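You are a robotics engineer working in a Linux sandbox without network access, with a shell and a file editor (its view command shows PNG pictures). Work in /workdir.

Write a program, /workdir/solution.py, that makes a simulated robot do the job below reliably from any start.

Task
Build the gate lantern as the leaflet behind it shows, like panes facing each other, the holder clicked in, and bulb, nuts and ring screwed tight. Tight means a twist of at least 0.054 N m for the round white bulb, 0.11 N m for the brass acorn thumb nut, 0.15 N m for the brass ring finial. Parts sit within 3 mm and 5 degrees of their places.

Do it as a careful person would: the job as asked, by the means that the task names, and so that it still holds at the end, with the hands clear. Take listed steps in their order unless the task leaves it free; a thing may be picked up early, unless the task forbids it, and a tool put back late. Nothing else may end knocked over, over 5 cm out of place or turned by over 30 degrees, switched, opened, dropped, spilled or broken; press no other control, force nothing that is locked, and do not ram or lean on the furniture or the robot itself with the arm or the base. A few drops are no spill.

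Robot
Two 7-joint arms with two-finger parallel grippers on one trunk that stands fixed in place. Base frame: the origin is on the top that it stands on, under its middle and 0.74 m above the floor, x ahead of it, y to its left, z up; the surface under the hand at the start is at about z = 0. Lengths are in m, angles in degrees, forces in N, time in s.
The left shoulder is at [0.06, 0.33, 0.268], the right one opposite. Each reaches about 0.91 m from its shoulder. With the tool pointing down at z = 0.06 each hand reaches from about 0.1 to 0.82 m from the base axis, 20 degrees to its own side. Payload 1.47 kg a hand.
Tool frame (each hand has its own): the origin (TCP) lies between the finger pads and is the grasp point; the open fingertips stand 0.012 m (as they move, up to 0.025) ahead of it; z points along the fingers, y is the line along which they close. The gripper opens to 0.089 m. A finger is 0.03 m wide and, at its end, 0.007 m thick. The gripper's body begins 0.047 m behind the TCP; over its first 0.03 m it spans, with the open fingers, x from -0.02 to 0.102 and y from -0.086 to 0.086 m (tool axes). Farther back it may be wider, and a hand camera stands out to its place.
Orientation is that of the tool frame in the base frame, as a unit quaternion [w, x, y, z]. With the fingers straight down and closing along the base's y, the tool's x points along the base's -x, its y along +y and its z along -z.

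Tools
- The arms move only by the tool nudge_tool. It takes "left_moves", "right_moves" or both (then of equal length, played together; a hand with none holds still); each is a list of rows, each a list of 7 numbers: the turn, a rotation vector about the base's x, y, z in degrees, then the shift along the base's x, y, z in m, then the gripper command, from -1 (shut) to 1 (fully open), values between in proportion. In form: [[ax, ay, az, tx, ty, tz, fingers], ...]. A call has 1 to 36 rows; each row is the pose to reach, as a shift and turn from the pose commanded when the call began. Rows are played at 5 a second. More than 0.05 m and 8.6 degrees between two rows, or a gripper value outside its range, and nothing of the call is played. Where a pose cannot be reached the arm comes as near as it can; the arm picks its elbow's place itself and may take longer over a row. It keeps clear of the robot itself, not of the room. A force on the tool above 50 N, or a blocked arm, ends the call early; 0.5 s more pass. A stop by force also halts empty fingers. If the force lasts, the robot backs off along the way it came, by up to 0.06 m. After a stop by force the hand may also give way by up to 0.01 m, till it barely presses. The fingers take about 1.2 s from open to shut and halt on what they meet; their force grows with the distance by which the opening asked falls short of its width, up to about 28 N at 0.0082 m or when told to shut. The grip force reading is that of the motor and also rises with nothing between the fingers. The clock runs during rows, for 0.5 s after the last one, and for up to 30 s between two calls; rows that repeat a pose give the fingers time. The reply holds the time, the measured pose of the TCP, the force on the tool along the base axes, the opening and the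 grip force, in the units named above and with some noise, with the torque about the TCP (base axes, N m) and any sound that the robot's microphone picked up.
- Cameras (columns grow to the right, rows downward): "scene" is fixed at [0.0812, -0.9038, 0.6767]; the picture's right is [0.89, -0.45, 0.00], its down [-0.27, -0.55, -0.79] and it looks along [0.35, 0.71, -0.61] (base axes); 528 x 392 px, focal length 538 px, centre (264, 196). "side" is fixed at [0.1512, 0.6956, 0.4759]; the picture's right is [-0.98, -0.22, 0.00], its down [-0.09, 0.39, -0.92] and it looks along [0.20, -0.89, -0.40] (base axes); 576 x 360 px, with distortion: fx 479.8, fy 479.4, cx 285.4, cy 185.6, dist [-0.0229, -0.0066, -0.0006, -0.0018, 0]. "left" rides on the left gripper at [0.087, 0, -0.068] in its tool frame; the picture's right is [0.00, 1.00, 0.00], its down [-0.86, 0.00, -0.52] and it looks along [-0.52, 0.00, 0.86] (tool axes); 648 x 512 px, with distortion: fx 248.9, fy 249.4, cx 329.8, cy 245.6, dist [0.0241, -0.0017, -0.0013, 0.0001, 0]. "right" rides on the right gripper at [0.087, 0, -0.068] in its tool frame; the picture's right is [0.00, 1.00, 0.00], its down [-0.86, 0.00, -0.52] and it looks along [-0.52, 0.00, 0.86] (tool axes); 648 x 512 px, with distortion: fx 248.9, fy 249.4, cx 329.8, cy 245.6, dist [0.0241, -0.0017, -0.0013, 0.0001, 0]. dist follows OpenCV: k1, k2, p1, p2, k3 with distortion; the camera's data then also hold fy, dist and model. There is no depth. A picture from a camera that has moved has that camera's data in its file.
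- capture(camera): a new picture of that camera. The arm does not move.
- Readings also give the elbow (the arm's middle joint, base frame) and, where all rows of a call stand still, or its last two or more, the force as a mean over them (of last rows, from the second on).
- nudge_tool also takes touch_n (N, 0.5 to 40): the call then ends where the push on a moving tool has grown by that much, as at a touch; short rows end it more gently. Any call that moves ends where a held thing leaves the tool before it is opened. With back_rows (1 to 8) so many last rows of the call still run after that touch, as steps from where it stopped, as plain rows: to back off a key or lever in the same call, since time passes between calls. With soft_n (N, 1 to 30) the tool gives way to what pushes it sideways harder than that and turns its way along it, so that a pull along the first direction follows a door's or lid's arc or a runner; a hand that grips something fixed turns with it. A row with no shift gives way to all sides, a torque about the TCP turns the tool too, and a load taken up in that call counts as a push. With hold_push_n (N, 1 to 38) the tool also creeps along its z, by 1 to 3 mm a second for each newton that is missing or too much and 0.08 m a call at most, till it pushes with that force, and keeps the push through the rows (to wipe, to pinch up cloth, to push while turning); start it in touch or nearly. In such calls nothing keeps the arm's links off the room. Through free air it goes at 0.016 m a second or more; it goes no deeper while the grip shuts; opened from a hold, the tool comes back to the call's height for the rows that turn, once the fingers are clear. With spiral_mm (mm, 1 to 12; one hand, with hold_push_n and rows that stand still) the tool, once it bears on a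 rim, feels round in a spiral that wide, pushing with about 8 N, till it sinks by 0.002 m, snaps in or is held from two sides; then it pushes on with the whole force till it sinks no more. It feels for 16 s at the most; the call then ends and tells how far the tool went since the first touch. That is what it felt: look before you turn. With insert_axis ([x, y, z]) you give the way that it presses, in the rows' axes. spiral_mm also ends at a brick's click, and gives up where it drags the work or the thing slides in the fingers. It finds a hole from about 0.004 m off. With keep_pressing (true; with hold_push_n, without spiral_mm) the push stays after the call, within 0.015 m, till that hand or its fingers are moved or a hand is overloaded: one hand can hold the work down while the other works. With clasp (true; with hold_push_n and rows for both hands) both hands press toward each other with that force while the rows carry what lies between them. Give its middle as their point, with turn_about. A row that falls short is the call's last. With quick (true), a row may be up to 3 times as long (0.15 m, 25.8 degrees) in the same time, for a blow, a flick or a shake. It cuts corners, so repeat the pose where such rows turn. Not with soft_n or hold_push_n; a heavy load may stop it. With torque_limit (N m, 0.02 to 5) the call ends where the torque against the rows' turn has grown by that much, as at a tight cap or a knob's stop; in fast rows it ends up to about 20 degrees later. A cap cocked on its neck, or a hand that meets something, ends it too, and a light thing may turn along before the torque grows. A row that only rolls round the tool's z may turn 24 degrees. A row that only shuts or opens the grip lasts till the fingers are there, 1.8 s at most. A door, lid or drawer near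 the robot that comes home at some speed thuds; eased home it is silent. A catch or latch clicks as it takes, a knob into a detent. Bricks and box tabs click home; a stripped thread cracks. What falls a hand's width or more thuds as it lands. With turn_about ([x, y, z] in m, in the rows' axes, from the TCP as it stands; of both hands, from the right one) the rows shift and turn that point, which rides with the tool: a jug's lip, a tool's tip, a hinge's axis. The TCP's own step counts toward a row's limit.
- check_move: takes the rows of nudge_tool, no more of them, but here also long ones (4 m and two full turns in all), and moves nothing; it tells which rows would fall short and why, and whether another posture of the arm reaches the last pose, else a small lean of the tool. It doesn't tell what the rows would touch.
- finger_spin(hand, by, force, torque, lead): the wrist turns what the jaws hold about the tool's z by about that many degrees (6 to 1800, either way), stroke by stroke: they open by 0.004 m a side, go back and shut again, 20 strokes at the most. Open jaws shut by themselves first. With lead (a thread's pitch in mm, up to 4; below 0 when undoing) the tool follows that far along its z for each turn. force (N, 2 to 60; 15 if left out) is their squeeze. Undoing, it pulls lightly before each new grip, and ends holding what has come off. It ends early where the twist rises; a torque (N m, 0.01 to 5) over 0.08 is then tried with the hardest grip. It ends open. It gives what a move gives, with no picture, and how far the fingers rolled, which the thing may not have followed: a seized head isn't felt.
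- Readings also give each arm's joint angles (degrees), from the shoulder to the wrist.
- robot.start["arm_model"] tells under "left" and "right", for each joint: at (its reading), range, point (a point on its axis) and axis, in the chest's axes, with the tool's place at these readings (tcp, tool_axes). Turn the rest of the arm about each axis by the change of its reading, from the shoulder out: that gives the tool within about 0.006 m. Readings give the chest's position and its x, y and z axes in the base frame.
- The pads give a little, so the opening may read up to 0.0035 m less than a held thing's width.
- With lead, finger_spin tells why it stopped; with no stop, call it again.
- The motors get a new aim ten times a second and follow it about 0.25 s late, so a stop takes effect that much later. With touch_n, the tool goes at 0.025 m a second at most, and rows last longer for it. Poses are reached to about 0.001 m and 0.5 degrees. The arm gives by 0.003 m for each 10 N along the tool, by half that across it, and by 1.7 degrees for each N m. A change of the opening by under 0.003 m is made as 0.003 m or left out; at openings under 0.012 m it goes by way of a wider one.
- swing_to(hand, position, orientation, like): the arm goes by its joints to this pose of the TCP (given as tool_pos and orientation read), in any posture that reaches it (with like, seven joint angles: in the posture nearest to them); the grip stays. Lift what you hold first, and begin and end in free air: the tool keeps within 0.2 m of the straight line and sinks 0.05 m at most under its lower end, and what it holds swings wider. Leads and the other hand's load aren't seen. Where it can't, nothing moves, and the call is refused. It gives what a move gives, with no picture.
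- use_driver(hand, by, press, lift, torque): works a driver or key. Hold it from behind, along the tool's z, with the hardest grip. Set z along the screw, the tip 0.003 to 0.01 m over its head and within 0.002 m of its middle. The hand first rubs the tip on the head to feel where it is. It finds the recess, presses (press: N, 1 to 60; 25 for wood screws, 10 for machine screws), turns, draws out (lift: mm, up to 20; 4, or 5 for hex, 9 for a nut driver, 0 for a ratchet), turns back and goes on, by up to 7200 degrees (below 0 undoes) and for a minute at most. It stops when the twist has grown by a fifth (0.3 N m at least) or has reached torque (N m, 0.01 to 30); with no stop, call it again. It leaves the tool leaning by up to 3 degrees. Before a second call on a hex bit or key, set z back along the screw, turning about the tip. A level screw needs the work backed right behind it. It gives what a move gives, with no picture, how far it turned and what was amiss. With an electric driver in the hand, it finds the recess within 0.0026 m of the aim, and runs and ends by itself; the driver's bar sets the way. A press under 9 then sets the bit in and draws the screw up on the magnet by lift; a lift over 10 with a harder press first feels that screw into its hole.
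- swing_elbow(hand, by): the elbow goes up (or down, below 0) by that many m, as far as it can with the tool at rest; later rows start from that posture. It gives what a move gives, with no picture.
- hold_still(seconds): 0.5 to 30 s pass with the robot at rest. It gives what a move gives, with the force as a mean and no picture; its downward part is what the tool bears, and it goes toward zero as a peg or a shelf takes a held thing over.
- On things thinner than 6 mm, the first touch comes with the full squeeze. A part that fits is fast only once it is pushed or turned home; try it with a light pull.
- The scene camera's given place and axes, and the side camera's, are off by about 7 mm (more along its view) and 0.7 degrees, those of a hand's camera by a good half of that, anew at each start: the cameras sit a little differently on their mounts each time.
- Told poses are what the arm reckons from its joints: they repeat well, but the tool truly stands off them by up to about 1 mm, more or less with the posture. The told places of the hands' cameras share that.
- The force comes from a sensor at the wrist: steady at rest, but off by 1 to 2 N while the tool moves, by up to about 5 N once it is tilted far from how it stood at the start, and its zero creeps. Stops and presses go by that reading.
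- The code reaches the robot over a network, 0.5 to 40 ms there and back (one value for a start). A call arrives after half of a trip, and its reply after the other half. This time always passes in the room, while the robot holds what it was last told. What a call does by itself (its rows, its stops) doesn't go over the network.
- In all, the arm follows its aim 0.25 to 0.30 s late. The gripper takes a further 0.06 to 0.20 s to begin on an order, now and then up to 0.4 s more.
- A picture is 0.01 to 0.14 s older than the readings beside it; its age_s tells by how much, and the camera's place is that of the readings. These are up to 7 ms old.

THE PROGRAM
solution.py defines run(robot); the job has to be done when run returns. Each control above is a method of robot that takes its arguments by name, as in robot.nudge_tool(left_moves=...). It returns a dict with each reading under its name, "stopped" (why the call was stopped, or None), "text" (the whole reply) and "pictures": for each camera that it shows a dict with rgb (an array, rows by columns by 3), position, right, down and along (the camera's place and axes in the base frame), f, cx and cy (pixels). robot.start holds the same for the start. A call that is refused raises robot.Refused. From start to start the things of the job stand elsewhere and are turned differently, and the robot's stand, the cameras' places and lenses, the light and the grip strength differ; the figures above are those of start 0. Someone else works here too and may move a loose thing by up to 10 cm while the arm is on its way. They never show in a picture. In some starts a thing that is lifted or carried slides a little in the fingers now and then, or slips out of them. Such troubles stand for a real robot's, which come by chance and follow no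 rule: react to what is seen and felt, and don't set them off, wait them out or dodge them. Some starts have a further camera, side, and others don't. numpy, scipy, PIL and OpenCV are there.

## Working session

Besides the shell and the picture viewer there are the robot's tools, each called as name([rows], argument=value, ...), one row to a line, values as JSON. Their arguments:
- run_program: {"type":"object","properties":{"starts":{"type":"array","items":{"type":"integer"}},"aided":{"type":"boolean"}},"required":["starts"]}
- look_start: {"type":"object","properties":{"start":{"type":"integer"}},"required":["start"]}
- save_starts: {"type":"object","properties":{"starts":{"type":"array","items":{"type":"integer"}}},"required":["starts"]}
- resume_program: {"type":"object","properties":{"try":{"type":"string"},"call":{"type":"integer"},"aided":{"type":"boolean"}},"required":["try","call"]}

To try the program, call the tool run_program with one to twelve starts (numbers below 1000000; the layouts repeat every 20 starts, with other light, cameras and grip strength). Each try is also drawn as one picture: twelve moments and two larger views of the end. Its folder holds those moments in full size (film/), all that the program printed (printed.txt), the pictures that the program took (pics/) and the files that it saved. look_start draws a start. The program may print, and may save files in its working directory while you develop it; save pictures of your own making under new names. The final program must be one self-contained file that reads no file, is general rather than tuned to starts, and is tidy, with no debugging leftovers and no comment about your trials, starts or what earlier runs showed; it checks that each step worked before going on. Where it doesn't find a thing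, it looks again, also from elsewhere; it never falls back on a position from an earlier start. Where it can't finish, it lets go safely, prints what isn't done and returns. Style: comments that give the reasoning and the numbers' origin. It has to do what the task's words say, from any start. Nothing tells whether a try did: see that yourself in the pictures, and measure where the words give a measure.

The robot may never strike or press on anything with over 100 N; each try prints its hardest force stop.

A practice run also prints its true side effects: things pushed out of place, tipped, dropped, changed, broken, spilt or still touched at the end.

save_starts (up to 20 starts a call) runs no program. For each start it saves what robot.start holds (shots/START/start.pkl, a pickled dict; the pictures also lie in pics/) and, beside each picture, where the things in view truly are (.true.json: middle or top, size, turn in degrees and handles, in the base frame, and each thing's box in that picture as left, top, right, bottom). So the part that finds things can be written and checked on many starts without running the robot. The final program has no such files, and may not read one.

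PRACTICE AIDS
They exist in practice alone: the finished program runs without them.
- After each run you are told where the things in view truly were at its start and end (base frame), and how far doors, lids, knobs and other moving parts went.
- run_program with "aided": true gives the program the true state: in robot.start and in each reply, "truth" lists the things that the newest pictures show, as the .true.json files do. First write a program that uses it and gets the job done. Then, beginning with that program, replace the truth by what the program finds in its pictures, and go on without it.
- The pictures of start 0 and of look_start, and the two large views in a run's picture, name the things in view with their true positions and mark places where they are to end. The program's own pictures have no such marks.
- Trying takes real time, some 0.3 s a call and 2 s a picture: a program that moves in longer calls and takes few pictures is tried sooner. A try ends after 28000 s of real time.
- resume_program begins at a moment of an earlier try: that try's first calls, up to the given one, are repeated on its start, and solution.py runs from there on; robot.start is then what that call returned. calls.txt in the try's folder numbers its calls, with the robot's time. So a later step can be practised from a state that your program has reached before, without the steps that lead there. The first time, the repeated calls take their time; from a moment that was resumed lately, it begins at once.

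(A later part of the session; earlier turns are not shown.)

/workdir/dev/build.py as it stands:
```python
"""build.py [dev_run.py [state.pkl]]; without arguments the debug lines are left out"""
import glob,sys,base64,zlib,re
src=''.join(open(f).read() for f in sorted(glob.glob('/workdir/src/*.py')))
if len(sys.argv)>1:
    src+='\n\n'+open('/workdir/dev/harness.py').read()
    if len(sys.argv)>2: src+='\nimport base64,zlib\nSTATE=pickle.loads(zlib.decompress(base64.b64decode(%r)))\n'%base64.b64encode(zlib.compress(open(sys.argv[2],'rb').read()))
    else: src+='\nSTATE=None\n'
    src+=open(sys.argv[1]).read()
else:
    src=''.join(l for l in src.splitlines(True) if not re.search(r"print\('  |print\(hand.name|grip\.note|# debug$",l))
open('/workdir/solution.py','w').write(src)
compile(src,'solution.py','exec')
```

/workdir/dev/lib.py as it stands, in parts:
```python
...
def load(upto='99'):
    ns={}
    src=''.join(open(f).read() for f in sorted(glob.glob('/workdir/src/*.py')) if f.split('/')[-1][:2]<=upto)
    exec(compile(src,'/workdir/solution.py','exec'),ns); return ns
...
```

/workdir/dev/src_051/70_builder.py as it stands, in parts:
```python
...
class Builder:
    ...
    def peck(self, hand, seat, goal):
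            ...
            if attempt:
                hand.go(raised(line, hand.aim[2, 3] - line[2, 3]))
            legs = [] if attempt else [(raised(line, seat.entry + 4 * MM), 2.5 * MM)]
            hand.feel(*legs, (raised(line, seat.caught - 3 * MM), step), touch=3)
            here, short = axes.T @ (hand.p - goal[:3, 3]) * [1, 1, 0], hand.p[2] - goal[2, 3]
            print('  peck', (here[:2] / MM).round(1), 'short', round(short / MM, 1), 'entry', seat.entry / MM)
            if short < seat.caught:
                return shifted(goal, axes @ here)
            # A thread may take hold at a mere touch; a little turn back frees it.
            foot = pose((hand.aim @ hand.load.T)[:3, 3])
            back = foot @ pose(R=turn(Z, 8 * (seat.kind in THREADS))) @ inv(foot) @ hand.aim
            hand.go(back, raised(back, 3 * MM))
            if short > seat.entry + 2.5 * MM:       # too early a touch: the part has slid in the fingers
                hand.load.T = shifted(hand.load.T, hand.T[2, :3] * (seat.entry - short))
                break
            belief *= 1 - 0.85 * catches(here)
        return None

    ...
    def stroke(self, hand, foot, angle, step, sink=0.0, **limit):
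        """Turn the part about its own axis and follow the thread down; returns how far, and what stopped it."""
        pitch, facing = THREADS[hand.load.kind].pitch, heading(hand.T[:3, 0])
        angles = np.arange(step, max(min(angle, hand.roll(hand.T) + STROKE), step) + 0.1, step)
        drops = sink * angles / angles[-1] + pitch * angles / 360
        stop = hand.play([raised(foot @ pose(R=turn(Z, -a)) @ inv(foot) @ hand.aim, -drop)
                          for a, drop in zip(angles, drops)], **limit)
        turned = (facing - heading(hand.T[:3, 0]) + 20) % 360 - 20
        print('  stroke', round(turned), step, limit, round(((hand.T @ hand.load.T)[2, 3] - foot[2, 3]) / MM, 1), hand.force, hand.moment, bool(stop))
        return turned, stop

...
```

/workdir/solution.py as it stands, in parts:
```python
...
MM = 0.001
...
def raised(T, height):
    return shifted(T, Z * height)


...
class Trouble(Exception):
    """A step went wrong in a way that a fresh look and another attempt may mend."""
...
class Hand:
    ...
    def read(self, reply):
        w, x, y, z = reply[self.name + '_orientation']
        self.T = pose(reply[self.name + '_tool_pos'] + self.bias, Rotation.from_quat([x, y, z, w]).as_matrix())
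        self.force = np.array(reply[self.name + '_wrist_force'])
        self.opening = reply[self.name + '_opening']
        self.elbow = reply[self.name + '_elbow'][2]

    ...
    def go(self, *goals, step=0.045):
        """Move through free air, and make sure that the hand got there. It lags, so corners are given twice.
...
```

resume_program(try="052_start109", call=444, aided=true)

```text
start 109: the program ran to its end; ended at 1123 s after 139 calls; force stops 0; side effects: none; picture: runs/060_start109/film.png
truly, at the start (base frame, m): silver cone reflector middle [0.347, 0.06, 0.032], turned -76.0 degrees; grooved corner post middle [0.255, 0.155, 0.06], turned -90.0 degrees; amber pane middle [0.255, 0.245, 0.056], turned -90.0 degrees; grooved corner post middle [0.325, 0.155, 0.06], turned -90.0 degrees; opal pane middle [0.325, 0.245, 0.056], turned -90.0 degrees; grooved corner post middle [0.395, 0.155, 0.06], turned -90.0 degrees; amber pane middle [0.395, 0.245, 0.056], turned -90.0 degrees; grooved corner post middle [0.465, 0.155, 0.06], turned -90.0 degrees; opal pane middle [0.465, 0.245, 0.056], turned -90.0 degrees; square top frame middle [0.345, -0.22, 0.031], turned -90.0 degrees; copper lantern roof middle [0.47, -0.22, 0.047], turned -90.0 degrees; black rain disc middle [0.34, -0.345, 0.027], turned -90.0 degrees; ivory lamp holder middle [0.255, 0.07, 0.035], turned -90.0 degrees; round white bulb middle [0.415, 0.075, 0.049], turned -90.0 degrees; brass acorn thumb nut middle [0.245, -0.18, 0.021], turned -90.0 degrees; brass acorn thumb nut middle [0.245, -0.235, 0.021], turned -90.0 degrees
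truly, at the end (base frame, m): silver cone reflector middle [0.35, -0.056, 0.05], turned -62.0 degrees; grooved corner post middle [0.396, -0.01, 0.077], turned -90.0 degrees; amber pane middle [0.349, -0.01, 0.08], turned 0.0 degrees; grooved corner post middle [0.395, -0.101, 0.077], turned -91.0 degrees; opal pane middle [0.396, -0.055, 0.08], turned -90.0 degrees; grooved corner post middle [0.303, -0.101, 0.078], turned 180.0 degrees; amber pane middle [0.35, -0.102, 0.08], turned 0.0 degrees; grooved corner post middle [0.304, -0.009, 0.078], turned 180.0 degrees; opal pane middle [0.304, -0.055, 0.08], turned -90.0 degrees; square top frame middle [0.35, -0.055, 0.128], turned -91.0 degrees; copper lantern roof middle [0.47, -0.22, 0.047], turned -90.0 degrees; black rain disc middle [0.34, -0.345, 0.027], turned -90.0 degrees; round white bulb middle [0.35, -0.056, 0.094], turned 69.0 degrees; brass acorn thumb nut middle [0.245, -0.18, 0.021], turned -90.0 degrees; brass acorn thumb nut middle [0.245, -0.235, 0.021], turned -90.0 degrees; brass acorn thumb nut middle [0.395, -0.102, 0.14], turned -16.0 degrees
The spin 0.11 ['time: 1100.8', 'right_tool_pos: [0.3955, -0.1016, 0.1584]', 'right_wrist_force: [-0.3, -0.5, 0.4]', 'right_mean force: [-0.17, -0.47, 0.35]', 'right_moment: [0.09, -0.04, -0.02]', 'right_grasp_force: 0.1', 'fingers rolled: 1.0', 'strokes: 2', 'stopped: the twist at the wrist rose to the torque asked for']
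The spin 0.15 ['time: 1113.8', 'right_tool_pos: [0.3961, -0.1018, 0.1585]', 'right_wrist_force: [-0.2, -0.4, 0.3]', 'right_mean force: [-0.26, -0.4, 0.3]', 'right_moment: [0.06, -0.02, -0.02]', 'right_grasp_force: 0.1', 'fingers rolled: 1.0', 'strokes: 2', 'stopped: the twist at the wrist rose to the torque asked for']
The spin 0.2 ['time: 1122.6', 'right_tool_pos: [0.3954, -0.1021, 0.1579]', 'right_wrist_force: [-0.2, -0.1, 0.3]', 'right_mean force: [-0.16, -0.28, 0.25]', 'right_moment: [0.03, -0.02, -0.02]', 'right_grasp_force: 0.1', 'fingers rolled: 60.0', 'strokes: 1']
```

```bash
cd /workdir; python dev/build.py; cmp solution.py dev/final_051.py
```

```text
(no output)
```

```bash
cd /workdir; cat runs/060_start109/printed.txt | grep -v "^The spin"; grep -E "peck|stroke|seated" runs/060_start109/log.txt | head -30 | cut -c1-200
```

```text
  peck [ 0.  -0.8] short 7.6 entry 9.0
  stroke 40 8 {} 7.0 [-0.2 -0.1  0.4] [0.15 0.01 0.03] False
  stroke 40 8 {} 5.3 [ 2.   1.5 -0.6] [ 0.24 -0.11  0.03] False
  stroke 40 8 {} 5.2 [ 1.4 -1.4  2.9] [ 0.05 -0.11  0.  ] False
  stroke 40 8 {} 5.1 [-0.2 -2.3  5.6] [ 0.02 -0.12  0.01] False
  stroke 288 16 {'torque_limit': 0.07} 4.1 [ 0.1 -0.3  0.8] [ 0.05 -0.03  0.  ] False
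  stroke 288 16 {'torque_limit': 0.07} 3.1 [ 0.2 -0.2  0.8] [ 0.05 -0.09  0.  ] False
  stroke 288 16 {'torque_limit': 0.07} 2.6 [ 0.3 -0.3  0.8] [ 0.05 -0.06  0.  ] False
  stroke 288 16 {'torque_limit': 0.07} 2.7 [-0.7 -2.9  1.7] [ 0.04 -0.06 -0.01] False
  stroke 288 16 {'torque_limit': 0.07} 1.3 [-0.6 -2.7  1.6] [ 0.02 -0.05  0.  ] False
  stroke 288 16 {'torque_limit': 0.07} 0.9 [-0.1 -0.2  0.5] [ 0.06 -0.07 -0.03] False
  stroke 176 16 {'torque_limit': 0.07} 1.1 [-0.5 -0.7  0.6] [ 0.05 -0.07 -0.03] False
  stroke 108 6 {'torque_limit': 0.07} 0.8 [-0.7  0.1  0.6] [ 0.05 -0.07 -0.02] False
  stroke 64 6 {'torque_limit': 0.07} 0.4 [0.1 0.2 0.4] [ 0.04 -0.03  0.01] True
  seated with -78 left
  stroke 9 3 {'torque_limit': 0.09} 0.3 [-0.2 -0.3  0.6] [ 0.07 -0.07 -0.03] True
  stroke 3 3 {'torque_limit': 0.11} 0.2 [-0.4 -0.2  0.5] [ 0.05 -0.05 -0.09] True
  stroke 4 3 {'torque_limit': 0.13} 0.2 [-0.7 -0.6  1.1] [ 0.05 -0.02 -0.09] True
  stroke 3 3 {'torque_limit': 0.15} 0.1 [-0.7 -0.3  0.8] [ 0.01 -0.06 -0.08] True
  stroke 60 3 {'torque_limit': 0.17} 0.1 [0.1 0.2 0.5] [ 0.02 -0.05  0.08] False
  stroke 60 3 {'torque_limit': 0.19} -0.2 [-0.2 -0.6  0.8] [ 0.03 -0.03  0.11] False
  stroke 60 3 {'torque_limit': 0.22} -0.4 [-0.1 -0.4  0.4] [ 0.08 -0.06  0.07] False
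  stroke 60 3 {'torque_limit': 0.02} -0.5 [-0.3 -0.1  0.6] [ 0.03 -0.04 -0.01] False
  stroke 60 3 {'torque_limit': 0.03} -0.9 [-0.4 -0.4  0.5] [ 0.08 -0.06 -0.02] False
  stroke 60 3 {'torque_limit': 0.04} -1.3 [-0.3 -0.3  0.7] [ 0.06 -0.04 -0.02] False
  stroke 60 3 {'torque_limit': 0.05} -1.7 [-0.4 -0.3  0.6] [ 0.06 -0.06 -0.01] False
  stroke 120 12 {'torque_limit': 0.03} -0.9 [-0.5 -0.5  0.5] [ 0.08 -0.06 -0.02] False
  stroke 120 12 {'torque_limit': 0.05} -1.3 [-0.4 -0.4  0.4] [ 0.07 -0.06 -0.02] False
  stroke 1 3 {'torque_limit': 0.11} -0.5 [-0.5 -0.6  0.7] [ 0.02 -0.04 -0.09] True
  stroke 1 3 {'torque_limit': 0.13} -0.5 [-0.3 -0.1  0.6] [ 0.06 -0.02 -0.09] True
```

```bash
cd /workdir; grep "^The" runs/060_start109/log.txt | grep -v spin; cat runs/060_start109/printed.txt | head; grep -B3 "stroke 3 3 {'torque_limit': 0.11" runs/060_start109/log.txt | cut -c1-300
```

```text
The first pace 3 grip 28.0 [(0.09, 9, True, -0.01, -0.03), (0.11, 3, True, -0.03, -0.09), (0.13, 4, True, -0.05, -0.09), (0.15, 3, True, 0.01, -0.08), (0.17, 60, False, 0.01, 0.08), (0.19, 60, False, -0.02, 0.11), (0.22, 60, False, -0.03, 0.07)]
The open pace 3 grip 0.1 [(0.02, 60, False, -0.01, -0.01), (0.03, 60, False, -0.01, -0.02), (0.04, 60, False, -0.02, -0.02), (0.05, 60, False, -0.02, -0.01)]
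The open pace 12 grip 0.0 [(0.03, 120, False, -0.02, -0.02), (0.05, 120, False, -0.01, -0.02)]
The again pace 3 grip 27.4 [(0.11, 1, True, 0.0, -0.09), (0.13, 1, True, -0.03, -0.09), (0.15, 2, True, 0.02, -0.06), (0.17, 60, False, 0.04, 0.02)]
The fast pace 8 grip 27.8 [(0.15, 13, True, -0.05, -0.1), (0.18, 20, True, -0.05, -0.09), (0.21, 95, False, 0.04, 0.04)]
The weak pace 3 grip 14.9 [(0.09, 38, True, -0.03, -0.06), (0.11, 60, False, -0.02, 0.0), (0.13, 60, False, -0.06, 0.04), (0.15, 59, False, 0.01, 0.02)]
The spin 0.11 ['time: 1100.8', 'right_tool_pos: [0.3955, -0.1016, 0.1584]', 'right_wrist_force: [-0.3, -0.5, 0.4]', 'right_mean force: [-0.17, -0.47, 0.35]', 'right_moment: [0.09, -0.04, -0.02]', 'right_grasp_force: 0.1', 'fingers rolled: 1.0', 'strokes: 2', 'stopped: the twist at the wrist rose to the torque asked for']
The spin 0.15 ['time: 1113.8', 'right_tool_pos: [0.3961, -0.1018, 0.1585]', 'right_wrist_force: [-0.2, -0.4, 0.3]', 'right_mean force: [-0.26, -0.4, 0.3]', 'right_moment: [0.06, -0.02, -0.02]', 'right_grasp_force: 0.1', 'fingers rolled: 1.0', 'strokes: 2', 'stopped: the twist at the wrist rose to the torque asked for']
The spin 0.2 ['time: 1122.6', 'right_tool_pos: [0.3954, -0.1021, 0.1579]', 'right_wrist_force: [-0.2, -0.1, 0.3]', 'right_mean force: [-0.16, -0.28, 0.25]', 'right_moment: [0.03, -0.02, -0.02]', 'right_grasp_force: 0.1', 'fingers rolled: 60.0', 'strokes: 1']
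   [471] t=908.0 nudge r 1  p=[395.4, -101.2, 158.9] F=[-0.3, -0.3, 0.9] Mz=-0.03 w=16.6/28.4 j=[31, -7, 3, 137, 1, 50, -71] ez=0.56 
   [472] t=909.2 nudge r 3  p=[395.4, -101.2, 158.9] F=[-0.5, -0.2, 0.9] Mz=-0.03 w=16.6/28.0 j=[31, -7, 3, 137, 1, 50, -71] ez=0.56 
   [473] t=910.1 nudge r 20 {'torque_limit': 0.11} p=[395.4, -101.1, 158.8] F=[-0.4, -0.2, 0.5] Mz=-0.09 w=16.6/27.9 j=[31, -7, 3, 137, 1, 50, -69] ez=0.56 stopped in row 3: the torque grew by the amount asked; the commanded pose is now the measured one
  stroke 3 3 {'torque_limit': 0.11} 0.2 [-0.4 -0.2  0.5] [ 0.05 -0.05 -0.09] True
```

```bash
cd /workdir; grep -h -B1 "^  stroke .*True" runs/0[345]*/log.txt | grep -o "stopped in row [0-9]*: [^;(]*" | sed 's/row [0-9]*/row N/; s/at [0-9]* N/at X N/' | sort | uniq -c; echo; grep -h -o "stopped in row [0-9]*: [^;(]*" runs/0[345]*/log.txt | sed 's/row [0-9]*/row N/; s/at [0-9]* N/at X N/' | sort | uniq -c; echo; grep -l "passed its limit" runs/*/log.txt; echo; grep -h "^  peck" runs/0[34]*/log.txt | wc -l
```

```text
      1 stopped in row N: the force on the tool passed its limit at X N 
    723 stopped in row N: the torque grew by the amount asked

   2681 stopped in row N: TOUCH
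      2 stopped in row N: the arm was blocked
      1 stopped in row N: the arm was blocked 
     12 stopped in row N: the force on the tool passed its limit at X N 
     55 stopped in row N: the held thing left the tool
    723 stopped in row N: the torque grew by the amount asked

runs/035_start34/log.txt
runs/035_start35/log.txt
runs/037_start72/log.txt
runs/049_start80/log.txt
runs/052_start103/log.txt
runs/052_start109/log.txt

1874
```

```bash
cd /workdir/dev && PYTHONPATH=.:$PYTHONPATH python - <<'EOF'
import re
p='/workdir/src/70_builder.py'; s=open(p).read()
a="""            # A thread may take hold at a mere touch; a little turn back frees it.
"""
b="""            # A thread may take hold at a mere touch; a little turn back frees it. The push is taken off first:
            # a part that is turned while it bears on its guide's tip can jolt the lantern.
"""
assert s.count(a)==1; s=s.replace(a,b)
a="            hand.go(back, raised(back, 3 * MM))\n"
b="            hand.go(raised(hand.aim, 1.5 * MM), raised(back, 1.5 * MM), raised(back, 3 * MM))\n"
assert s.count(a)==1; s=s.replace(a,b)
a="""                          for a, drop in zip(angles, drops)], **limit)
"""
b=a+"""        if stop and 'torque' not in stop:
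            raise Trouble(f'the turn of the {hand.load.kind.name} was cut short: {stop}')
"""
assert s.count(a)==1; s=s.replace(a,b)
open(p,'w').write(s)
EOF
cd /workdir; python dev/build.py; diff dev/final_051.py solution.py; awk 'length>120' solution.py; cp solution.py dev/final_061.py; cp -r src dev/src_061; grep -h -o "stopped in row [0-9]*[^:]*: the torque[^;]*" runs/060*/log.txt | head -1
```

```text
1682c1682,1683
<             # A thread may take hold at a mere touch; a little turn back frees it.
---
>             # A thread may take hold at a mere touch; a little turn back frees it. The push is taken off first:
>             # a part that is turned while it bears on its guide's tip can jolt the lantern.
1685c1686
<             hand.go(back, raised(back, 3 * MM))
---
>             hand.go(raised(hand.aim, 1.5 * MM), raised(back, 1.5 * MM), raised(back, 3 * MM))
1722a1724,1725
>         if stop and 'torque' not in stop:
>             raise Trouble(f'the turn of the {hand.load.kind.name} was cut short: {stop}')
stopped in row 12: the torque grew by the amount asked
```

run_program(starts=[120,121,122,123,124,125,126,127,128,129])

```text
start 120: the program ran to its end; ended at 1407 s after 704 calls; force stops 0; side effects: none; picture: runs/061_start120/film.png
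truly, at the start (base frame, m): silver cone reflector middle [0.335, -0.02, 0.032], turned -90.0 degrees; grooved corner post middle [0.255, 0.055, 0.06], turned -90.0 degrees; amber pane middle [0.255, 0.145, 0.056], turned -90.0 degrees; grooved corner post middle [0.325, 0.055, 0.06], turned -90.0 degrees; opal pane middle [0.325, 0.145, 0.056], turned -90.0 degrees; grooved corner post middle [0.395, 0.055, 0.06], turned -90.0 degrees; amber pane middle [0.395, 0.145, 0.056], turned -90.0 degrees; grooved corner post middle [0.465, 0.055, 0.06], turned -90.0 degrees; opal pane middle [0.465, 0.145, 0.056], turned -90.0 degrees; square top frame middle [0.345, -0.32, 0.031], turned -90.0 degrees; copper lantern roof middle [0.474, -0.364, 0.047], turned -96.0 degrees; black rain disc middle [0.34, -0.445, 0.027], turned -90.0 degrees; ivory lamp holder middle [0.255, -0.03, 0.035], turned -90.0 degrees; round white bulb middle [0.415, -0.025, 0.049], turned -90.0 degrees; brass acorn thumb nut middle [0.245, -0.28, 0.021], turned -90.0 degrees; brass acorn thumb nut middle [0.245, -0.335, 0.021], turned -90.0 degrees
truly, at the end (base frame, m): silver cone reflector middle [0.348, -0.153, 0.05], turned -92.0 degrees; grooved corner post middle [0.392, -0.105, 0.077], turned -93.0 degrees; amber pane middle [0.345, -0.105, 0.08], turned 2.0 degrees; grooved corner post middle [0.394, -0.197, 0.077], turned -89.0 degrees; opal pane middle [0.392, -0.151, 0.08], turned -88.0 degrees; grooved corner post middle [0.302, -0.2, 0.077], turned -88.0 degrees; amber pane middle [0.348, -0.197, 0.08], turned 2.0 degrees; grooved corner post middle [0.299, -0.108, 0.077], turned -177.0 degrees; opal pane middle [0.301, -0.153, 0.08], turned -88.0 degrees; square top frame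 middle [0.347, -0.153, 0.128], turned 91.0 degrees; copper lantern roof middle [0.346, -0.153, 0.159], turned 0.0 degrees; black rain disc middle [0.347, -0.153, 0.182], turned -60.0 degrees; ivory lamp holder middle [0.347, -0.153, 0.053], turned -90.0 degrees; round white bulb middle [0.347, -0.153, 0.095], turned 79.0 degrees; brass acorn thumb nut middle [0.303, -0.2, 0.14], turned 63.0 degrees; brass acorn thumb nut middle [0.395, -0.197, 0.14], turned -23.0 degrees
Trouble: the fingers did not close on the reflector.
Trouble: the nut is not seen in its place.
The lantern is built.

start 121: the program ran to its end; ended at 1279 s after 638 calls; force stops 0; side effects: none; picture: runs/061_start121/film.png
truly, at the start (base frame, m): silver cone reflector middle [0.285, 0.08, 0.032], turned -90.0 degrees; grooved corner post middle [0.205, 0.155, 0.06], turned -90.0 degrees; amber pane middle [0.205, 0.245, 0.056], turned -90.0 degrees; grooved corner post middle [0.275, 0.155, 0.06], turned -90.0 degrees; opal pane middle [0.275, 0.245, 0.056], turned -90.0 degrees; grooved corner post middle [0.345, 0.155, 0.06], turned -90.0 degrees; amber pane middle [0.345, 0.245, 0.056], turned -90.0 degrees; grooved corner post middle [0.415, 0.155, 0.06], turned -90.0 degrees; opal pane middle [0.415, 0.245, 0.056], turned -90.0 degrees; square top frame middle [0.295, -0.22, 0.031], turned -90.0 degrees; copper lantern roof middle [0.42, -0.22, 0.047], turned -90.0 degrees; black rain disc middle [0.29, -0.345, 0.027], turned -90.0 degrees; ivory lamp holder middle [0.205, 0.07, 0.035], turned -90.0 degrees; round white bulb middle [0.365, 0.075, 0.049], turned -90.0 degrees; brass acorn thumb nut middle [0.195, -0.18, 0.021], turned -90.0 degrees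; brass acorn thumb nut middle [0.183, -0.216, 0.021], turned 86.0 degrees
truly, at the end (base frame, m): silver cone reflector middle [0.299, -0.055, 0.05], turned -150.0 degrees; grooved corner post middle [0.345, -0.008, 0.077], turned -90.0 degrees; amber pane middle [0.299, -0.008, 0.08], turned 0.0 degrees; grooved corner post middle [0.344, -0.1, 0.077], turned 179.0 degrees; opal pane middle [0.345, -0.053, 0.08], turned -90.0 degrees; grooved corner post middle [0.253, -0.1, 0.077], turned 179.0 degrees; amber pane middle [0.299, -0.101, 0.08], turned 0.0 degrees; grooved corner post middle [0.253, -0.008, 0.077], turned 180.0 degrees; opal pane middle [0.253, -0.054, 0.08], turned -90.0 degrees; square top frame middle [0.298, -0.054, 0.128], turned -91.0 degrees; copper lantern roof middle [0.298, -0.054, 0.159], turned -2.0 degrees; black rain disc middle [0.298, -0.054, 0.182], turned -47.0 degrees; ivory lamp holder middle [0.299, -0.054, 0.053], turned -79.0 degrees; round white bulb middle [0.299, -0.054, 0.094], turned 44.0 degrees; brass acorn thumb nut middle [0.253, -0.1, 0.14], turned -45.0 degrees; brass acorn thumb nut middle [0.345, -0.101, 0.14], turned -140.0 degrees
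Trouble: the nut is not where it was.
The lantern is built.

start 122: the program ran to its end; ended at 1354 s after 671 calls; force stops 0; side effects: none; picture: runs/061_start122/film.png
truly, at the start (base frame, m): silver cone reflector middle [0.285, -0.02, 0.032], turned -90.0 degrees; grooved corner post middle [0.205, 0.055, 0.06], turned -90.0 degrees; amber pane middle [0.205, 0.145, 0.056], turned -90.0 degrees; grooved corner post middle [0.275, 0.055, 0.06], turned -90.0 degrees; opal pane middle [0.275, 0.145, 0.056], turned -90.0 degrees; grooved corner post middle [0.345, 0.055, 0.06], turned -90.0 degrees; amber pane middle [0.345, 0.145, 0.056], turned -90.0 degrees; grooved corner post middle [0.415, 0.055, 0.06], turned -90.0 degrees; opal pane middle [0.415, 0.145, 0.056], turned -90.0 degrees; square top frame middle [0.295, -0.32, 0.031], turned -90.0 degrees; copper lantern roof middle [0.42, -0.32, 0.047], turned -90.0 degrees; black rain disc middle [0.29, -0.445, 0.027], turned -90.0 degrees; ivory lamp holder middle [0.205, -0.03, 0.035], turned -90.0 degrees; round white bulb middle [0.365, -0.025, 0.049], turned -90.0 degrees; brass acorn thumb nut middle [0.195, -0.28, 0.021], turned -90.0 degrees; brass acorn thumb nut middle [0.195, -0.335, 0.021], turned -90.0 degrees
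truly, at the end (base frame, m): silver cone reflector middle [0.3, -0.154, 0.05], turned -91.0 degrees; grooved corner post middle [0.346, -0.109, 0.077], turned -90.0 degrees; amber pane middle [0.3, -0.108, 0.08], turned 0.0 degrees; grooved corner post middle [0.346, -0.2, 0.077], turned -90.0 degrees; opal pane middle [0.346, -0.154, 0.08], turned -91.0 degrees; grooved corner post middle [0.253, -0.201, 0.077], turned 180.0 degrees; amber pane middle [0.3, -0.201, 0.08], turned 0.0 degrees; grooved corner post middle [0.254, -0.108, 0.077], turned -178.0 degrees; opal pane middle [0.254, -0.154, 0.08], turned -91.0 degrees; square top frame middle [0.301, -0.154, 0.128], turned -91.0 degrees; copper lantern roof middle [0.301, -0.154, 0.159], turned -92.0 degrees; black rain disc middle [0.301, -0.154, 0.182], turned -62.0 degrees; ivory lamp holder middle [0.3, -0.154, 0.053], turned -94.0 degrees; round white bulb middle [0.3, -0.154, 0.094], turned 69.0 degrees; brass acorn thumb nut middle [0.346, -0.201, 0.14], turned 75.0 degrees; brass acorn thumb nut middle [0.254, -0.2, 0.14], turned 72.0 degrees
Trouble: the opal pane finds no way in.
The lantern is built.

start 123: the program ran to its end; ended at 1203 s after 586 calls; force stops 0; side effects: none; picture: runs/061_start123/film.png
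truly, at the start (base frame, m): silver cone reflector middle [0.487, -0.117, 0.032], turned 151.0 degrees; grooved corner post middle [0.255, 0.055, 0.06], turned -90.0 degrees; amber pane middle [0.255, 0.145, 0.056], turned -90.0 degrees; grooved corner post middle [0.325, 0.055, 0.06], turned -90.0 degrees; opal pane middle [0.325, 0.145, 0.056], turned -90.0 degrees; grooved corner post middle [0.395, 0.055, 0.06], turned -90.0 degrees; amber pane middle [0.395, 0.145, 0.056], turned -90.0 degrees; grooved corner post middle [0.465, 0.055, 0.06], turned -90.0 degrees; opal pane middle [0.465, 0.145, 0.056], turned -90.0 degrees; square top frame middle [0.345, -0.32, 0.031], turned -90.0 degrees; copper lantern roof middle [0.47, -0.32, 0.047], turned -90.0 degrees; black rain disc middle [0.34, -0.445, 0.027], turned -90.0 degrees; ivory lamp holder middle [0.255, -0.03, 0.035], turned -90.0 degrees; round white bulb middle [0.415, -0.025, 0.049], turned -90.0 degrees; brass acorn thumb nut middle [0.237, -0.26, 0.021], turned -147.0 degrees; brass acorn thumb nut middle [0.245, -0.335, 0.021], turned -90.0 degrees
truly, at the end (base frame, m): silver cone reflector middle [0.35, -0.154, 0.05], turned 76.0 degrees; grooved corner post middle [0.396, -0.108, 0.077], turned -92.0 degrees; amber pane middle [0.349, -0.108, 0.08], turned 0.0 degrees; grooved corner post middle [0.395, -0.201, 0.077], turned -89.0 degrees; opal pane middle [0.395, -0.154, 0.08], turned -90.0 degrees; grooved corner post middle [0.303, -0.201, 0.077], turned -90.0 degrees; amber pane middle [0.349, -0.201, 0.08], turned 0.0 degrees; grooved corner post middle [0.303, -0.108, 0.077], turned -180.0 degrees; opal pane middle [0.303, -0.153, 0.08], turned -90.0 degrees; square top frame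 middle [0.349, -0.153, 0.128], turned -90.0 degrees; copper lantern roof middle [0.349, -0.153, 0.159], turned -91.0 degrees; black rain disc middle [0.35, -0.153, 0.182], turned -62.0 degrees; ivory lamp holder middle [0.35, -0.154, 0.053], turned -91.0 degrees; round white bulb middle [0.35, -0.154, 0.094], turned 78.0 degrees; brass acorn thumb nut middle [0.396, -0.201, 0.14], turned 16.0 degrees; brass acorn thumb nut middle [0.304, -0.2, 0.14], turned 71.0 degrees
The lantern is built.

start 124: the program ran to its end; ended at 1589 s after 858 calls; force stops 1, the hardest at 50 N; side effects: none; picture: runs/061_start124/film.png
truly, at the start (base frame, m): silver cone reflector middle [0.335, 0.08, 0.032], turned -90.0 degrees; grooved corner post middle [0.255, 0.155, 0.06], turned -90.0 degrees; amber pane middle [0.255, 0.245, 0.056], turned -90.0 degrees; grooved corner post middle [0.325, 0.155, 0.06], turned -90.0 degrees; opal pane middle [0.325, 0.245, 0.056], turned -90.0 degrees; grooved corner post middle [0.395, 0.155, 0.06], turned -90.0 degrees; amber pane middle [0.395, 0.245, 0.056], turned -90.0 degrees; grooved corner post middle [0.465, 0.155, 0.06], turned -90.0 degrees; opal pane middle [0.465, 0.245, 0.056], turned -90.0 degrees; square top frame middle [0.345, -0.22, 0.031], turned -90.0 degrees; copper lantern roof middle [0.47, -0.22, 0.047], turned -90.0 degrees; black rain disc middle [0.34, -0.345, 0.027], turned -90.0 degrees; ivory lamp holder middle [0.255, 0.07, 0.035], turned -90.0 degrees; round white bulb middle [0.415, 0.075, 0.049], turned -90.0 degrees; brass acorn thumb nut middle [0.245, -0.18, 0.021], turned -90.0 degrees; brass acorn thumb nut middle [0.226, -0.238, 0.021], turned -76.0 degrees
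truly, at the end (base frame, m): silver cone reflector middle [0.35, -0.055, 0.05], turned -135.0 degrees; grooved corner post middle [0.396, -0.009, 0.078], turned 180.0 degrees; amber pane middle [0.289, 0.071, 0.014], turned 1.0 degrees; grooved corner post middle [0.396, -0.101, 0.078], turned -90.0 degrees; opal pane middle [0.325, 0.245, 0.056], turned -90.0 degrees; grooved corner post middle [0.304, -0.101, 0.078], turned 180.0 degrees; amber pane middle [0.395, 0.245, 0.056], turned -90.0 degrees; grooved corner post middle [0.305, -0.01, 0.078], turned 179.0 degrees; opal pane middle [0.465, 0.245, 0.056], turned -90.0 degrees; square top frame middle [0.345, -0.22, 0.031], turned -90.0 degrees; copper lantern roof middle [0.47, -0.22, 0.047], turned -90.0 degrees; black rain disc middle [0.34, -0.345, 0.027], turned -90.0 degrees; ivory lamp holder middle [0.35, -0.055, 0.053], turned -92.0 degrees; round white bulb middle [0.35, -0.055, 0.094], turned 66.0 degrees; brass acorn thumb nut middle [0.245, -0.18, 0.021], turned -90.0 degrees; brass acorn thumb nut middle [0.226, -0.238, 0.021], turned -76.0 degrees
Trouble: the amber pane slipped out of the fingers.
Trouble: the fingers did not close on the amber pane.
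Trouble: the amber pane slipped out of the fingers.
Trouble: the fingers did not close on the amber pane.
Trouble: the amber pane could not be grasped, and had to be dragged.
Trouble: the amber pane slipped out of the fingers.
Trouble: the amber pane slipped out of the fingers.
Trouble: the amber pane slipped out of the fingers.
Trouble: the fingers did not close on the amber pane.
Trouble: the fingers did not close on the amber pane.
Trouble: the amber pane could not be grasped, and had to be dragged.
Trouble: the amber pane slipped out of the fingers.
Trouble: the amber pane slipped out of the fingers.
Trouble: the fingers did not close on the amber pane.
Trouble: the amber pane slipped out of the fingers.
Giving up, as 15 attempts at one step failed. Not fitted: amber pane, amber pane, opal pane, opal pane, top frame, nut, nut, nut, nut, roof, rain disc, ring finial

start 125: the program ran to its end; ended at 1257 s after 636 calls; force stops 0; side effects: none; picture: runs/061_start125/film.png
truly, at the start (base frame, m): silver cone reflector middle [0.285, 0.03, 0.032], turned -90.0 degrees; grooved corner post middle [0.205, 0.105, 0.06], turned -90.0 degrees; amber pane middle [0.205, 0.195, 0.056], turned -90.0 degrees; grooved corner post middle [0.275, 0.105, 0.06], turned -90.0 degrees; opal pane middle [0.275, 0.195, 0.056], turned -90.0 degrees; grooved corner post middle [0.345, 0.105, 0.06], turned -90.0 degrees; amber pane middle [0.345, 0.195, 0.056], turned -90.0 degrees; grooved corner post middle [0.415, 0.105, 0.06], turned -90.0 degrees; opal pane middle [0.415, 0.195, 0.056], turned -90.0 degrees; square top frame middle [0.295, -0.27, 0.031], turned -90.0 degrees; copper lantern roof middle [0.42, -0.27, 0.047], turned -90.0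 degrees; black rain disc middle [0.29, -0.395, 0.027], turned -90.0 degrees; ivory lamp holder middle [0.205, 0.02, 0.035], turned -90.0 degrees; round white bulb middle [0.365, 0.025, 0.049], turned -90.0 degrees; brass acorn thumb nut middle [0.195, -0.23, 0.021], turned -90.0 degrees; brass acorn thumb nut middle [0.195, -0.285, 0.021], turned -90.0 degrees
truly, at the end (base frame, m): silver cone reflector middle [0.301, -0.103, 0.05], turned -120.0 degrees; grooved corner post middle [0.347, -0.058, 0.077], turned -93.0 degrees; amber pane middle [0.301, -0.057, 0.08], turned 0.0 degrees; grooved corner post middle [0.346, -0.15, 0.077], turned -93.0 degrees; opal pane middle [0.347, -0.104, 0.08], turned -90.0 degrees; grooved corner post middle [0.255, -0.149, 0.077], turned 179.0 degrees; amber pane middle [0.301, -0.149, 0.08], turned 0.0 degrees; grooved corner post middle [0.255, -0.057, 0.077], turned 180.0 degrees; opal pane middle [0.256, -0.104, 0.08], turned -90.0 degrees; square top frame middle [0.302, -0.103, 0.128], turned -90.0 degrees; copper lantern roof middle [0.302, -0.103, 0.159], turned -92.0 degrees; black rain disc middle [0.302, -0.103, 0.182], turned -62.0 degrees; ivory lamp holder middle [0.301, -0.104, 0.053], turned -91.0 degrees; round white bulb middle [0.301, -0.104, 0.094], turned 62.0 degrees; brass acorn thumb nut middle [0.255, -0.15, 0.14], turned 66.0 degrees; brass acorn thumb nut middle [0.347, -0.058, 0.14], turned 79.0 degrees
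Trouble: the roof slipped out of the fingers.
The lantern is built.

start 126: the program ran to its end; ended at 1624 s after 832 calls; force stops 0; side effects: none; picture: runs/061_start126/film.png
truly, at the start (base frame, m): silver cone reflector middle [0.347, 0.015, 0.032], turned 178.0 degrees; grooved corner post middle [0.255, 0.105, 0.06], turned -90.0 degrees; amber pane middle [0.255, 0.195, 0.056], turned -90.0 degrees; grooved corner post middle [0.325, 0.105, 0.06], turned -90.0 degrees; opal pane middle [0.325, 0.195, 0.056], turned -90.0 degrees; grooved corner post middle [0.395, 0.105, 0.06], turned -90.0 degrees; amber pane middle [0.395, 0.195, 0.056], turned -90.0 degrees; grooved corner post middle [0.465, 0.105, 0.06], turned -90.0 degrees; opal pane middle [0.465, 0.195, 0.056], turned -90.0 degrees; square top frame middle [0.345, -0.27, 0.031], turned -90.0 degrees; copper lantern roof middle [0.47, -0.27, 0.047], turned -90.0 degrees; black rain disc middle [0.34, -0.395, 0.027], turned -90.0 degrees; ivory lamp holder middle [0.241, 0.013, 0.025], turned 148.0 degrees; round white bulb middle [0.408, -0.013, 0.028], turned -133.0 degrees; brass acorn thumb nut middle [0.245, -0.23, 0.021], turned -90.0 degrees; brass acorn thumb nut middle [0.245, -0.285, 0.021], turned -90.0 degrees
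truly, at the end (base frame, m): silver cone reflector middle [0.349, -0.102, 0.05], turned -151.0 degrees; grooved corner post middle [0.396, -0.056, 0.077], turned -90.0 degrees; amber pane middle [0.35, -0.057, 0.08], turned 0.0 degrees; grooved corner post middle [0.396, -0.149, 0.077], turned -180.0 degrees; opal pane middle [0.397, -0.103, 0.08], turned -90.0 degrees; grooved corner post middle [0.304, -0.149, 0.077], turned 179.0 degrees; amber pane middle [0.35, -0.148, 0.08], turned 0.0 degrees; grooved corner post middle [0.304, -0.057, 0.077], turned -180.0 degrees; opal pane middle [0.304, -0.102, 0.08], turned -90.0 degrees; square top frame middle [0.351, -0.102, 0.128], turned 90.0 degrees; copper lantern roof middle [0.351, -0.102, 0.159], turned -91.0 degrees; black rain disc middle [0.351, -0.102, 0.182], turned -61.0 degrees; ivory lamp holder middle [0.35, -0.103, 0.053], turned 73.0 degrees; round white bulb middle [0.349, -0.103, 0.095], turned 6.0 degrees; brass acorn thumb nut middle [0.396, -0.057, 0.14], turned -95.0 degrees; brass acorn thumb nut middle [0.304, -0.149, 0.14], turned 22.0 degrees
Trouble: the nut is not where it was.
Trouble: the fingers met something by the ring finial.
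The lantern is built.

start 127: the program ran to its end; ended at 1349 s after 688 calls; force stops 0; side effects: none; picture: runs/061_start127/film.png
truly, at the start (base frame, m): silver cone reflector middle [0.335, 0.18, 0.032], turned -90.0 degrees; grooved corner post middle [0.255, 0.255, 0.06], turned -90.0 degrees; amber pane middle [0.255, 0.345, 0.056], turned -90.0 degrees; grooved corner post middle [0.325, 0.255, 0.06], turned -90.0 degrees; opal pane middle [0.325, 0.345, 0.056], turned -90.0 degrees; grooved corner post middle [0.395, 0.255, 0.06], turned -90.0 degrees; amber pane middle [0.395, 0.345, 0.056], turned -90.0 degrees; grooved corner post middle [0.465, 0.255, 0.06], turned -90.0 degrees; opal pane middle [0.465, 0.345, 0.056], turned -90.0 degrees; square top frame middle [0.345, -0.12, 0.031], turned -90.0 degrees; copper lantern roof middle [0.47, -0.12, 0.047], turned -90.0 degrees; black rain disc middle [0.34, -0.245, 0.027], turned -90.0 degrees; ivory lamp holder middle [0.255, 0.17, 0.035], turned -90.0 degrees; round white bulb middle [0.44, 0.155, 0.028], turned 26.0 degrees; brass acorn thumb nut middle [0.245, -0.08, 0.021], turned -90.0 degrees; brass acorn thumb nut middle [0.245, -0.135, 0.021], turned -90.0 degrees
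truly, at the end (base frame, m): silver cone reflector middle [0.349, 0.044, 0.05], turned -60.0 degrees; grooved corner post middle [0.395, 0.09, 0.077], turned -91.0 degrees; amber pane middle [0.349, 0.091, 0.08], turned -1.0 degrees; grooved corner post middle [0.395, -0.001, 0.077], turned -90.0 degrees; opal pane middle [0.395, 0.045, 0.08], turned 90.0 degrees; grooved corner post middle [0.302, -0.001, 0.077], turned -180.0 degrees; amber pane middle [0.348, -0.002, 0.08], turned 180.0 degrees; grooved corner post middle [0.303, 0.091, 0.077], turned -91.0 degrees; opal pane middle [0.302, 0.045, 0.08], turned 90.0 degrees; square top frame middle [0.35, 0.045, 0.128], turned -91.0 degrees; copper lantern roof middle [0.35, 0.045, 0.159], turned -2.0 degrees; black rain disc middle [0.35, 0.044, 0.182], turned -62.0 degrees; ivory lamp holder middle [0.349, 0.045, 0.053], turned -77.0 degrees; round white bulb middle [0.349, 0.045, 0.094], turned -81.0 degrees; brass acorn thumb nut middle [0.303, 0.091, 0.14], turned 74.0 degrees; brass acorn thumb nut middle [0.395, -0.002, 0.14], turned 53.0 degrees
Trouble: the nut is not where it was.
The lantern is built.

start 128: the program ran to its end; ended at 1209 s after 584 calls; force stops 0; side effects: none; picture: runs/061_start128/film.png
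truly, at the start (base frame, m): silver cone reflector middle [0.441, 0.152, 0.032], turned -13.0 degrees; grooved corner post middle [0.205, 0.255, 0.06], turned -90.0 degrees; amber pane middle [0.205, 0.345, 0.056], turned -90.0 degrees; grooved corner post middle [0.275, 0.255, 0.06], turned -90.0 degrees; opal pane middle [0.275, 0.345, 0.056], turned -90.0 degrees; grooved corner post middle [0.345, 0.255, 0.06], turned -90.0 degrees; amber pane middle [0.345, 0.345, 0.056], turned -90.0 degrees; grooved corner post middle [0.415, 0.255, 0.06], turned -90.0 degrees; opal pane middle [0.415, 0.345, 0.056], turned -90.0 degrees; square top frame middle [0.295, -0.12, 0.031], turned -90.0 degrees; copper lantern roof middle [0.42, -0.12, 0.047], turned -90.0 degrees; black rain disc middle [0.29, -0.245, 0.027], turned -90.0 degrees; ivory lamp holder middle [0.205, 0.17, 0.035], turned -90.0 degrees; round white bulb middle [0.365, 0.175, 0.049], turned -90.0 degrees; brass acorn thumb nut middle [0.195, -0.08, 0.021], turned -90.0 degrees; brass acorn thumb nut middle [0.195, -0.135, 0.021], turned -90.0 degrees
truly, at the end (base frame, m): silver cone reflector middle [0.3, 0.045, 0.05], turned -58.0 degrees; grooved corner post middle [0.346, 0.092, 0.077], turned -90.0 degrees; grooved corner post middle [0.346, -0.001, 0.077], turned 180.0 degrees; opal pane middle [0.345, 0.046, 0.08], turned -90.0 degrees; grooved corner post middle [0.254, -0.001, 0.077], turned 180.0 degrees; amber pane middle [0.3, 0.0, 0.08], turned 180.0 degrees; grooved corner post middle [0.254, 0.091, 0.077], turned -179.0 degrees; opal pane middle [0.255, 0.045, 0.08], turned 90.0 degrees; square top frame middle [0.301, 0.046, 0.128], turned -90.0 degrees; copper lantern roof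 middle [0.301, 0.046, 0.159], turned -91.0 degrees; black rain disc middle [0.301, 0.046, 0.182], turned -47.0 degrees; ivory lamp holder middle [0.3, 0.045, 0.053], turned -46.0 degrees; round white bulb middle [0.3, 0.045, 0.094], turned 73.0 degrees; brass acorn thumb nut middle [0.254, -0.001, 0.14], turned -30.0 degrees; brass acorn thumb nut middle [0.254, 0.091, 0.14], turned -19.0 degrees; brass acorn thumb nut middle [0.346, 0.091, 0.14], turned 32.0 degrees
The lantern is built.

start 129: the program ran to its end; ended at 1909 s after 1064 calls; force stops 1, the hardest at 50 N; side effects: none; picture: runs/061_start129/film.png
truly, at the start (base frame, m): silver cone reflector middle [0.347, 0.06, 0.032], turned -76.0 degrees; grooved corner post middle [0.255, 0.155, 0.06], turned -90.0 degrees; amber pane middle [0.255, 0.245, 0.056], turned -90.0 degrees; grooved corner post middle [0.325, 0.155, 0.06], turned -90.0 degrees; opal pane middle [0.325, 0.245, 0.056], turned -90.0 degrees; grooved corner post middle [0.395, 0.155, 0.06], turned -90.0 degrees; amber pane middle [0.395, 0.245, 0.056], turned -90.0 degrees; grooved corner post middle [0.465, 0.155, 0.06], turned -90.0 degrees; opal pane middle [0.465, 0.245, 0.056], turned -90.0 degrees; square top frame middle [0.345, -0.22, 0.031], turned -90.0 degrees; copper lantern roof middle [0.47, -0.22, 0.047], turned -90.0 degrees; black rain disc middle [0.34, -0.345, 0.027], turned -90.0 degrees; ivory lamp holder middle [0.255, 0.07, 0.035], turned -90.0 degrees; round white bulb middle [0.415, 0.075, 0.049], turned -90.0 degrees; brass acorn thumb nut middle [0.245, -0.18, 0.021], turned -90.0 degrees; brass acorn thumb nut middle [0.245, -0.235, 0.021], turned -90.0 degrees
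truly, at the end (base frame, m): silver cone reflector middle [0.365, -0.047, 0.05], turned -28.0 degrees; grooved corner post middle [0.424, -0.017, 0.078], turned 162.0 degrees; amber pane middle [0.38, -0.004, 0.08], turned -17.0 degrees; grooved corner post middle [0.394, -0.105, 0.077], turned -112.0 degrees; opal pane middle [0.409, -0.062, 0.08], turned -108.0 degrees; grooved corner post middle [0.307, -0.078, 0.077], turned 162.0 degrees; amber pane middle [0.351, -0.092, 0.08], turned -17.0 degrees; grooved corner post middle [0.336, 0.011, 0.078], turned 162.0 degrees; opal pane middle [0.321, -0.034, 0.08], turned -107.0 degrees; square top frame middle [0.366, -0.046, 0.128], turned 162.0 degrees; copper lantern roof middle [0.47, -0.22, 0.047], turned -90.0 degrees; black rain disc middle [0.34, -0.345, 0.027], turned -90.0 degrees; ivory lamp holder middle [0.365, -0.047, 0.053], turned -107.0 degrees; round white bulb middle [0.365, -0.047, 0.094], turned 37.0 degrees; brass acorn thumb nut middle [0.423, -0.017, 0.14], turned 11.0 degrees; brass acorn thumb nut middle [0.307, -0.077, 0.14], turned 9.0 degrees
Trouble: the reflector is not where it was.
Trouble: the nut slipped out of the fingers.
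Trouble: the fingers did not close on the nut.
Trouble: the fingers did not close on the nut.
Trouble: the nut could not be grasped, and had to be dragged.
Trouble: no nut is in sight.
Trouble: no nut is in sight.
Trouble: no nut is in sight.
Trouble: no nut is in sight.
Trouble: no nut is in sight.
Trouble: no nut is in sight.
Trouble: no nut is in sight.
Trouble: no nut is in sight.
Trouble: no nut is in sight.
Trouble: no nut is in sight.
Trouble: no nut is in sight.
Trouble: no nut is in sight.
Giving up, as 15 attempts at one step failed. Not fitted: nut, roof, rain disc, ring finial
```

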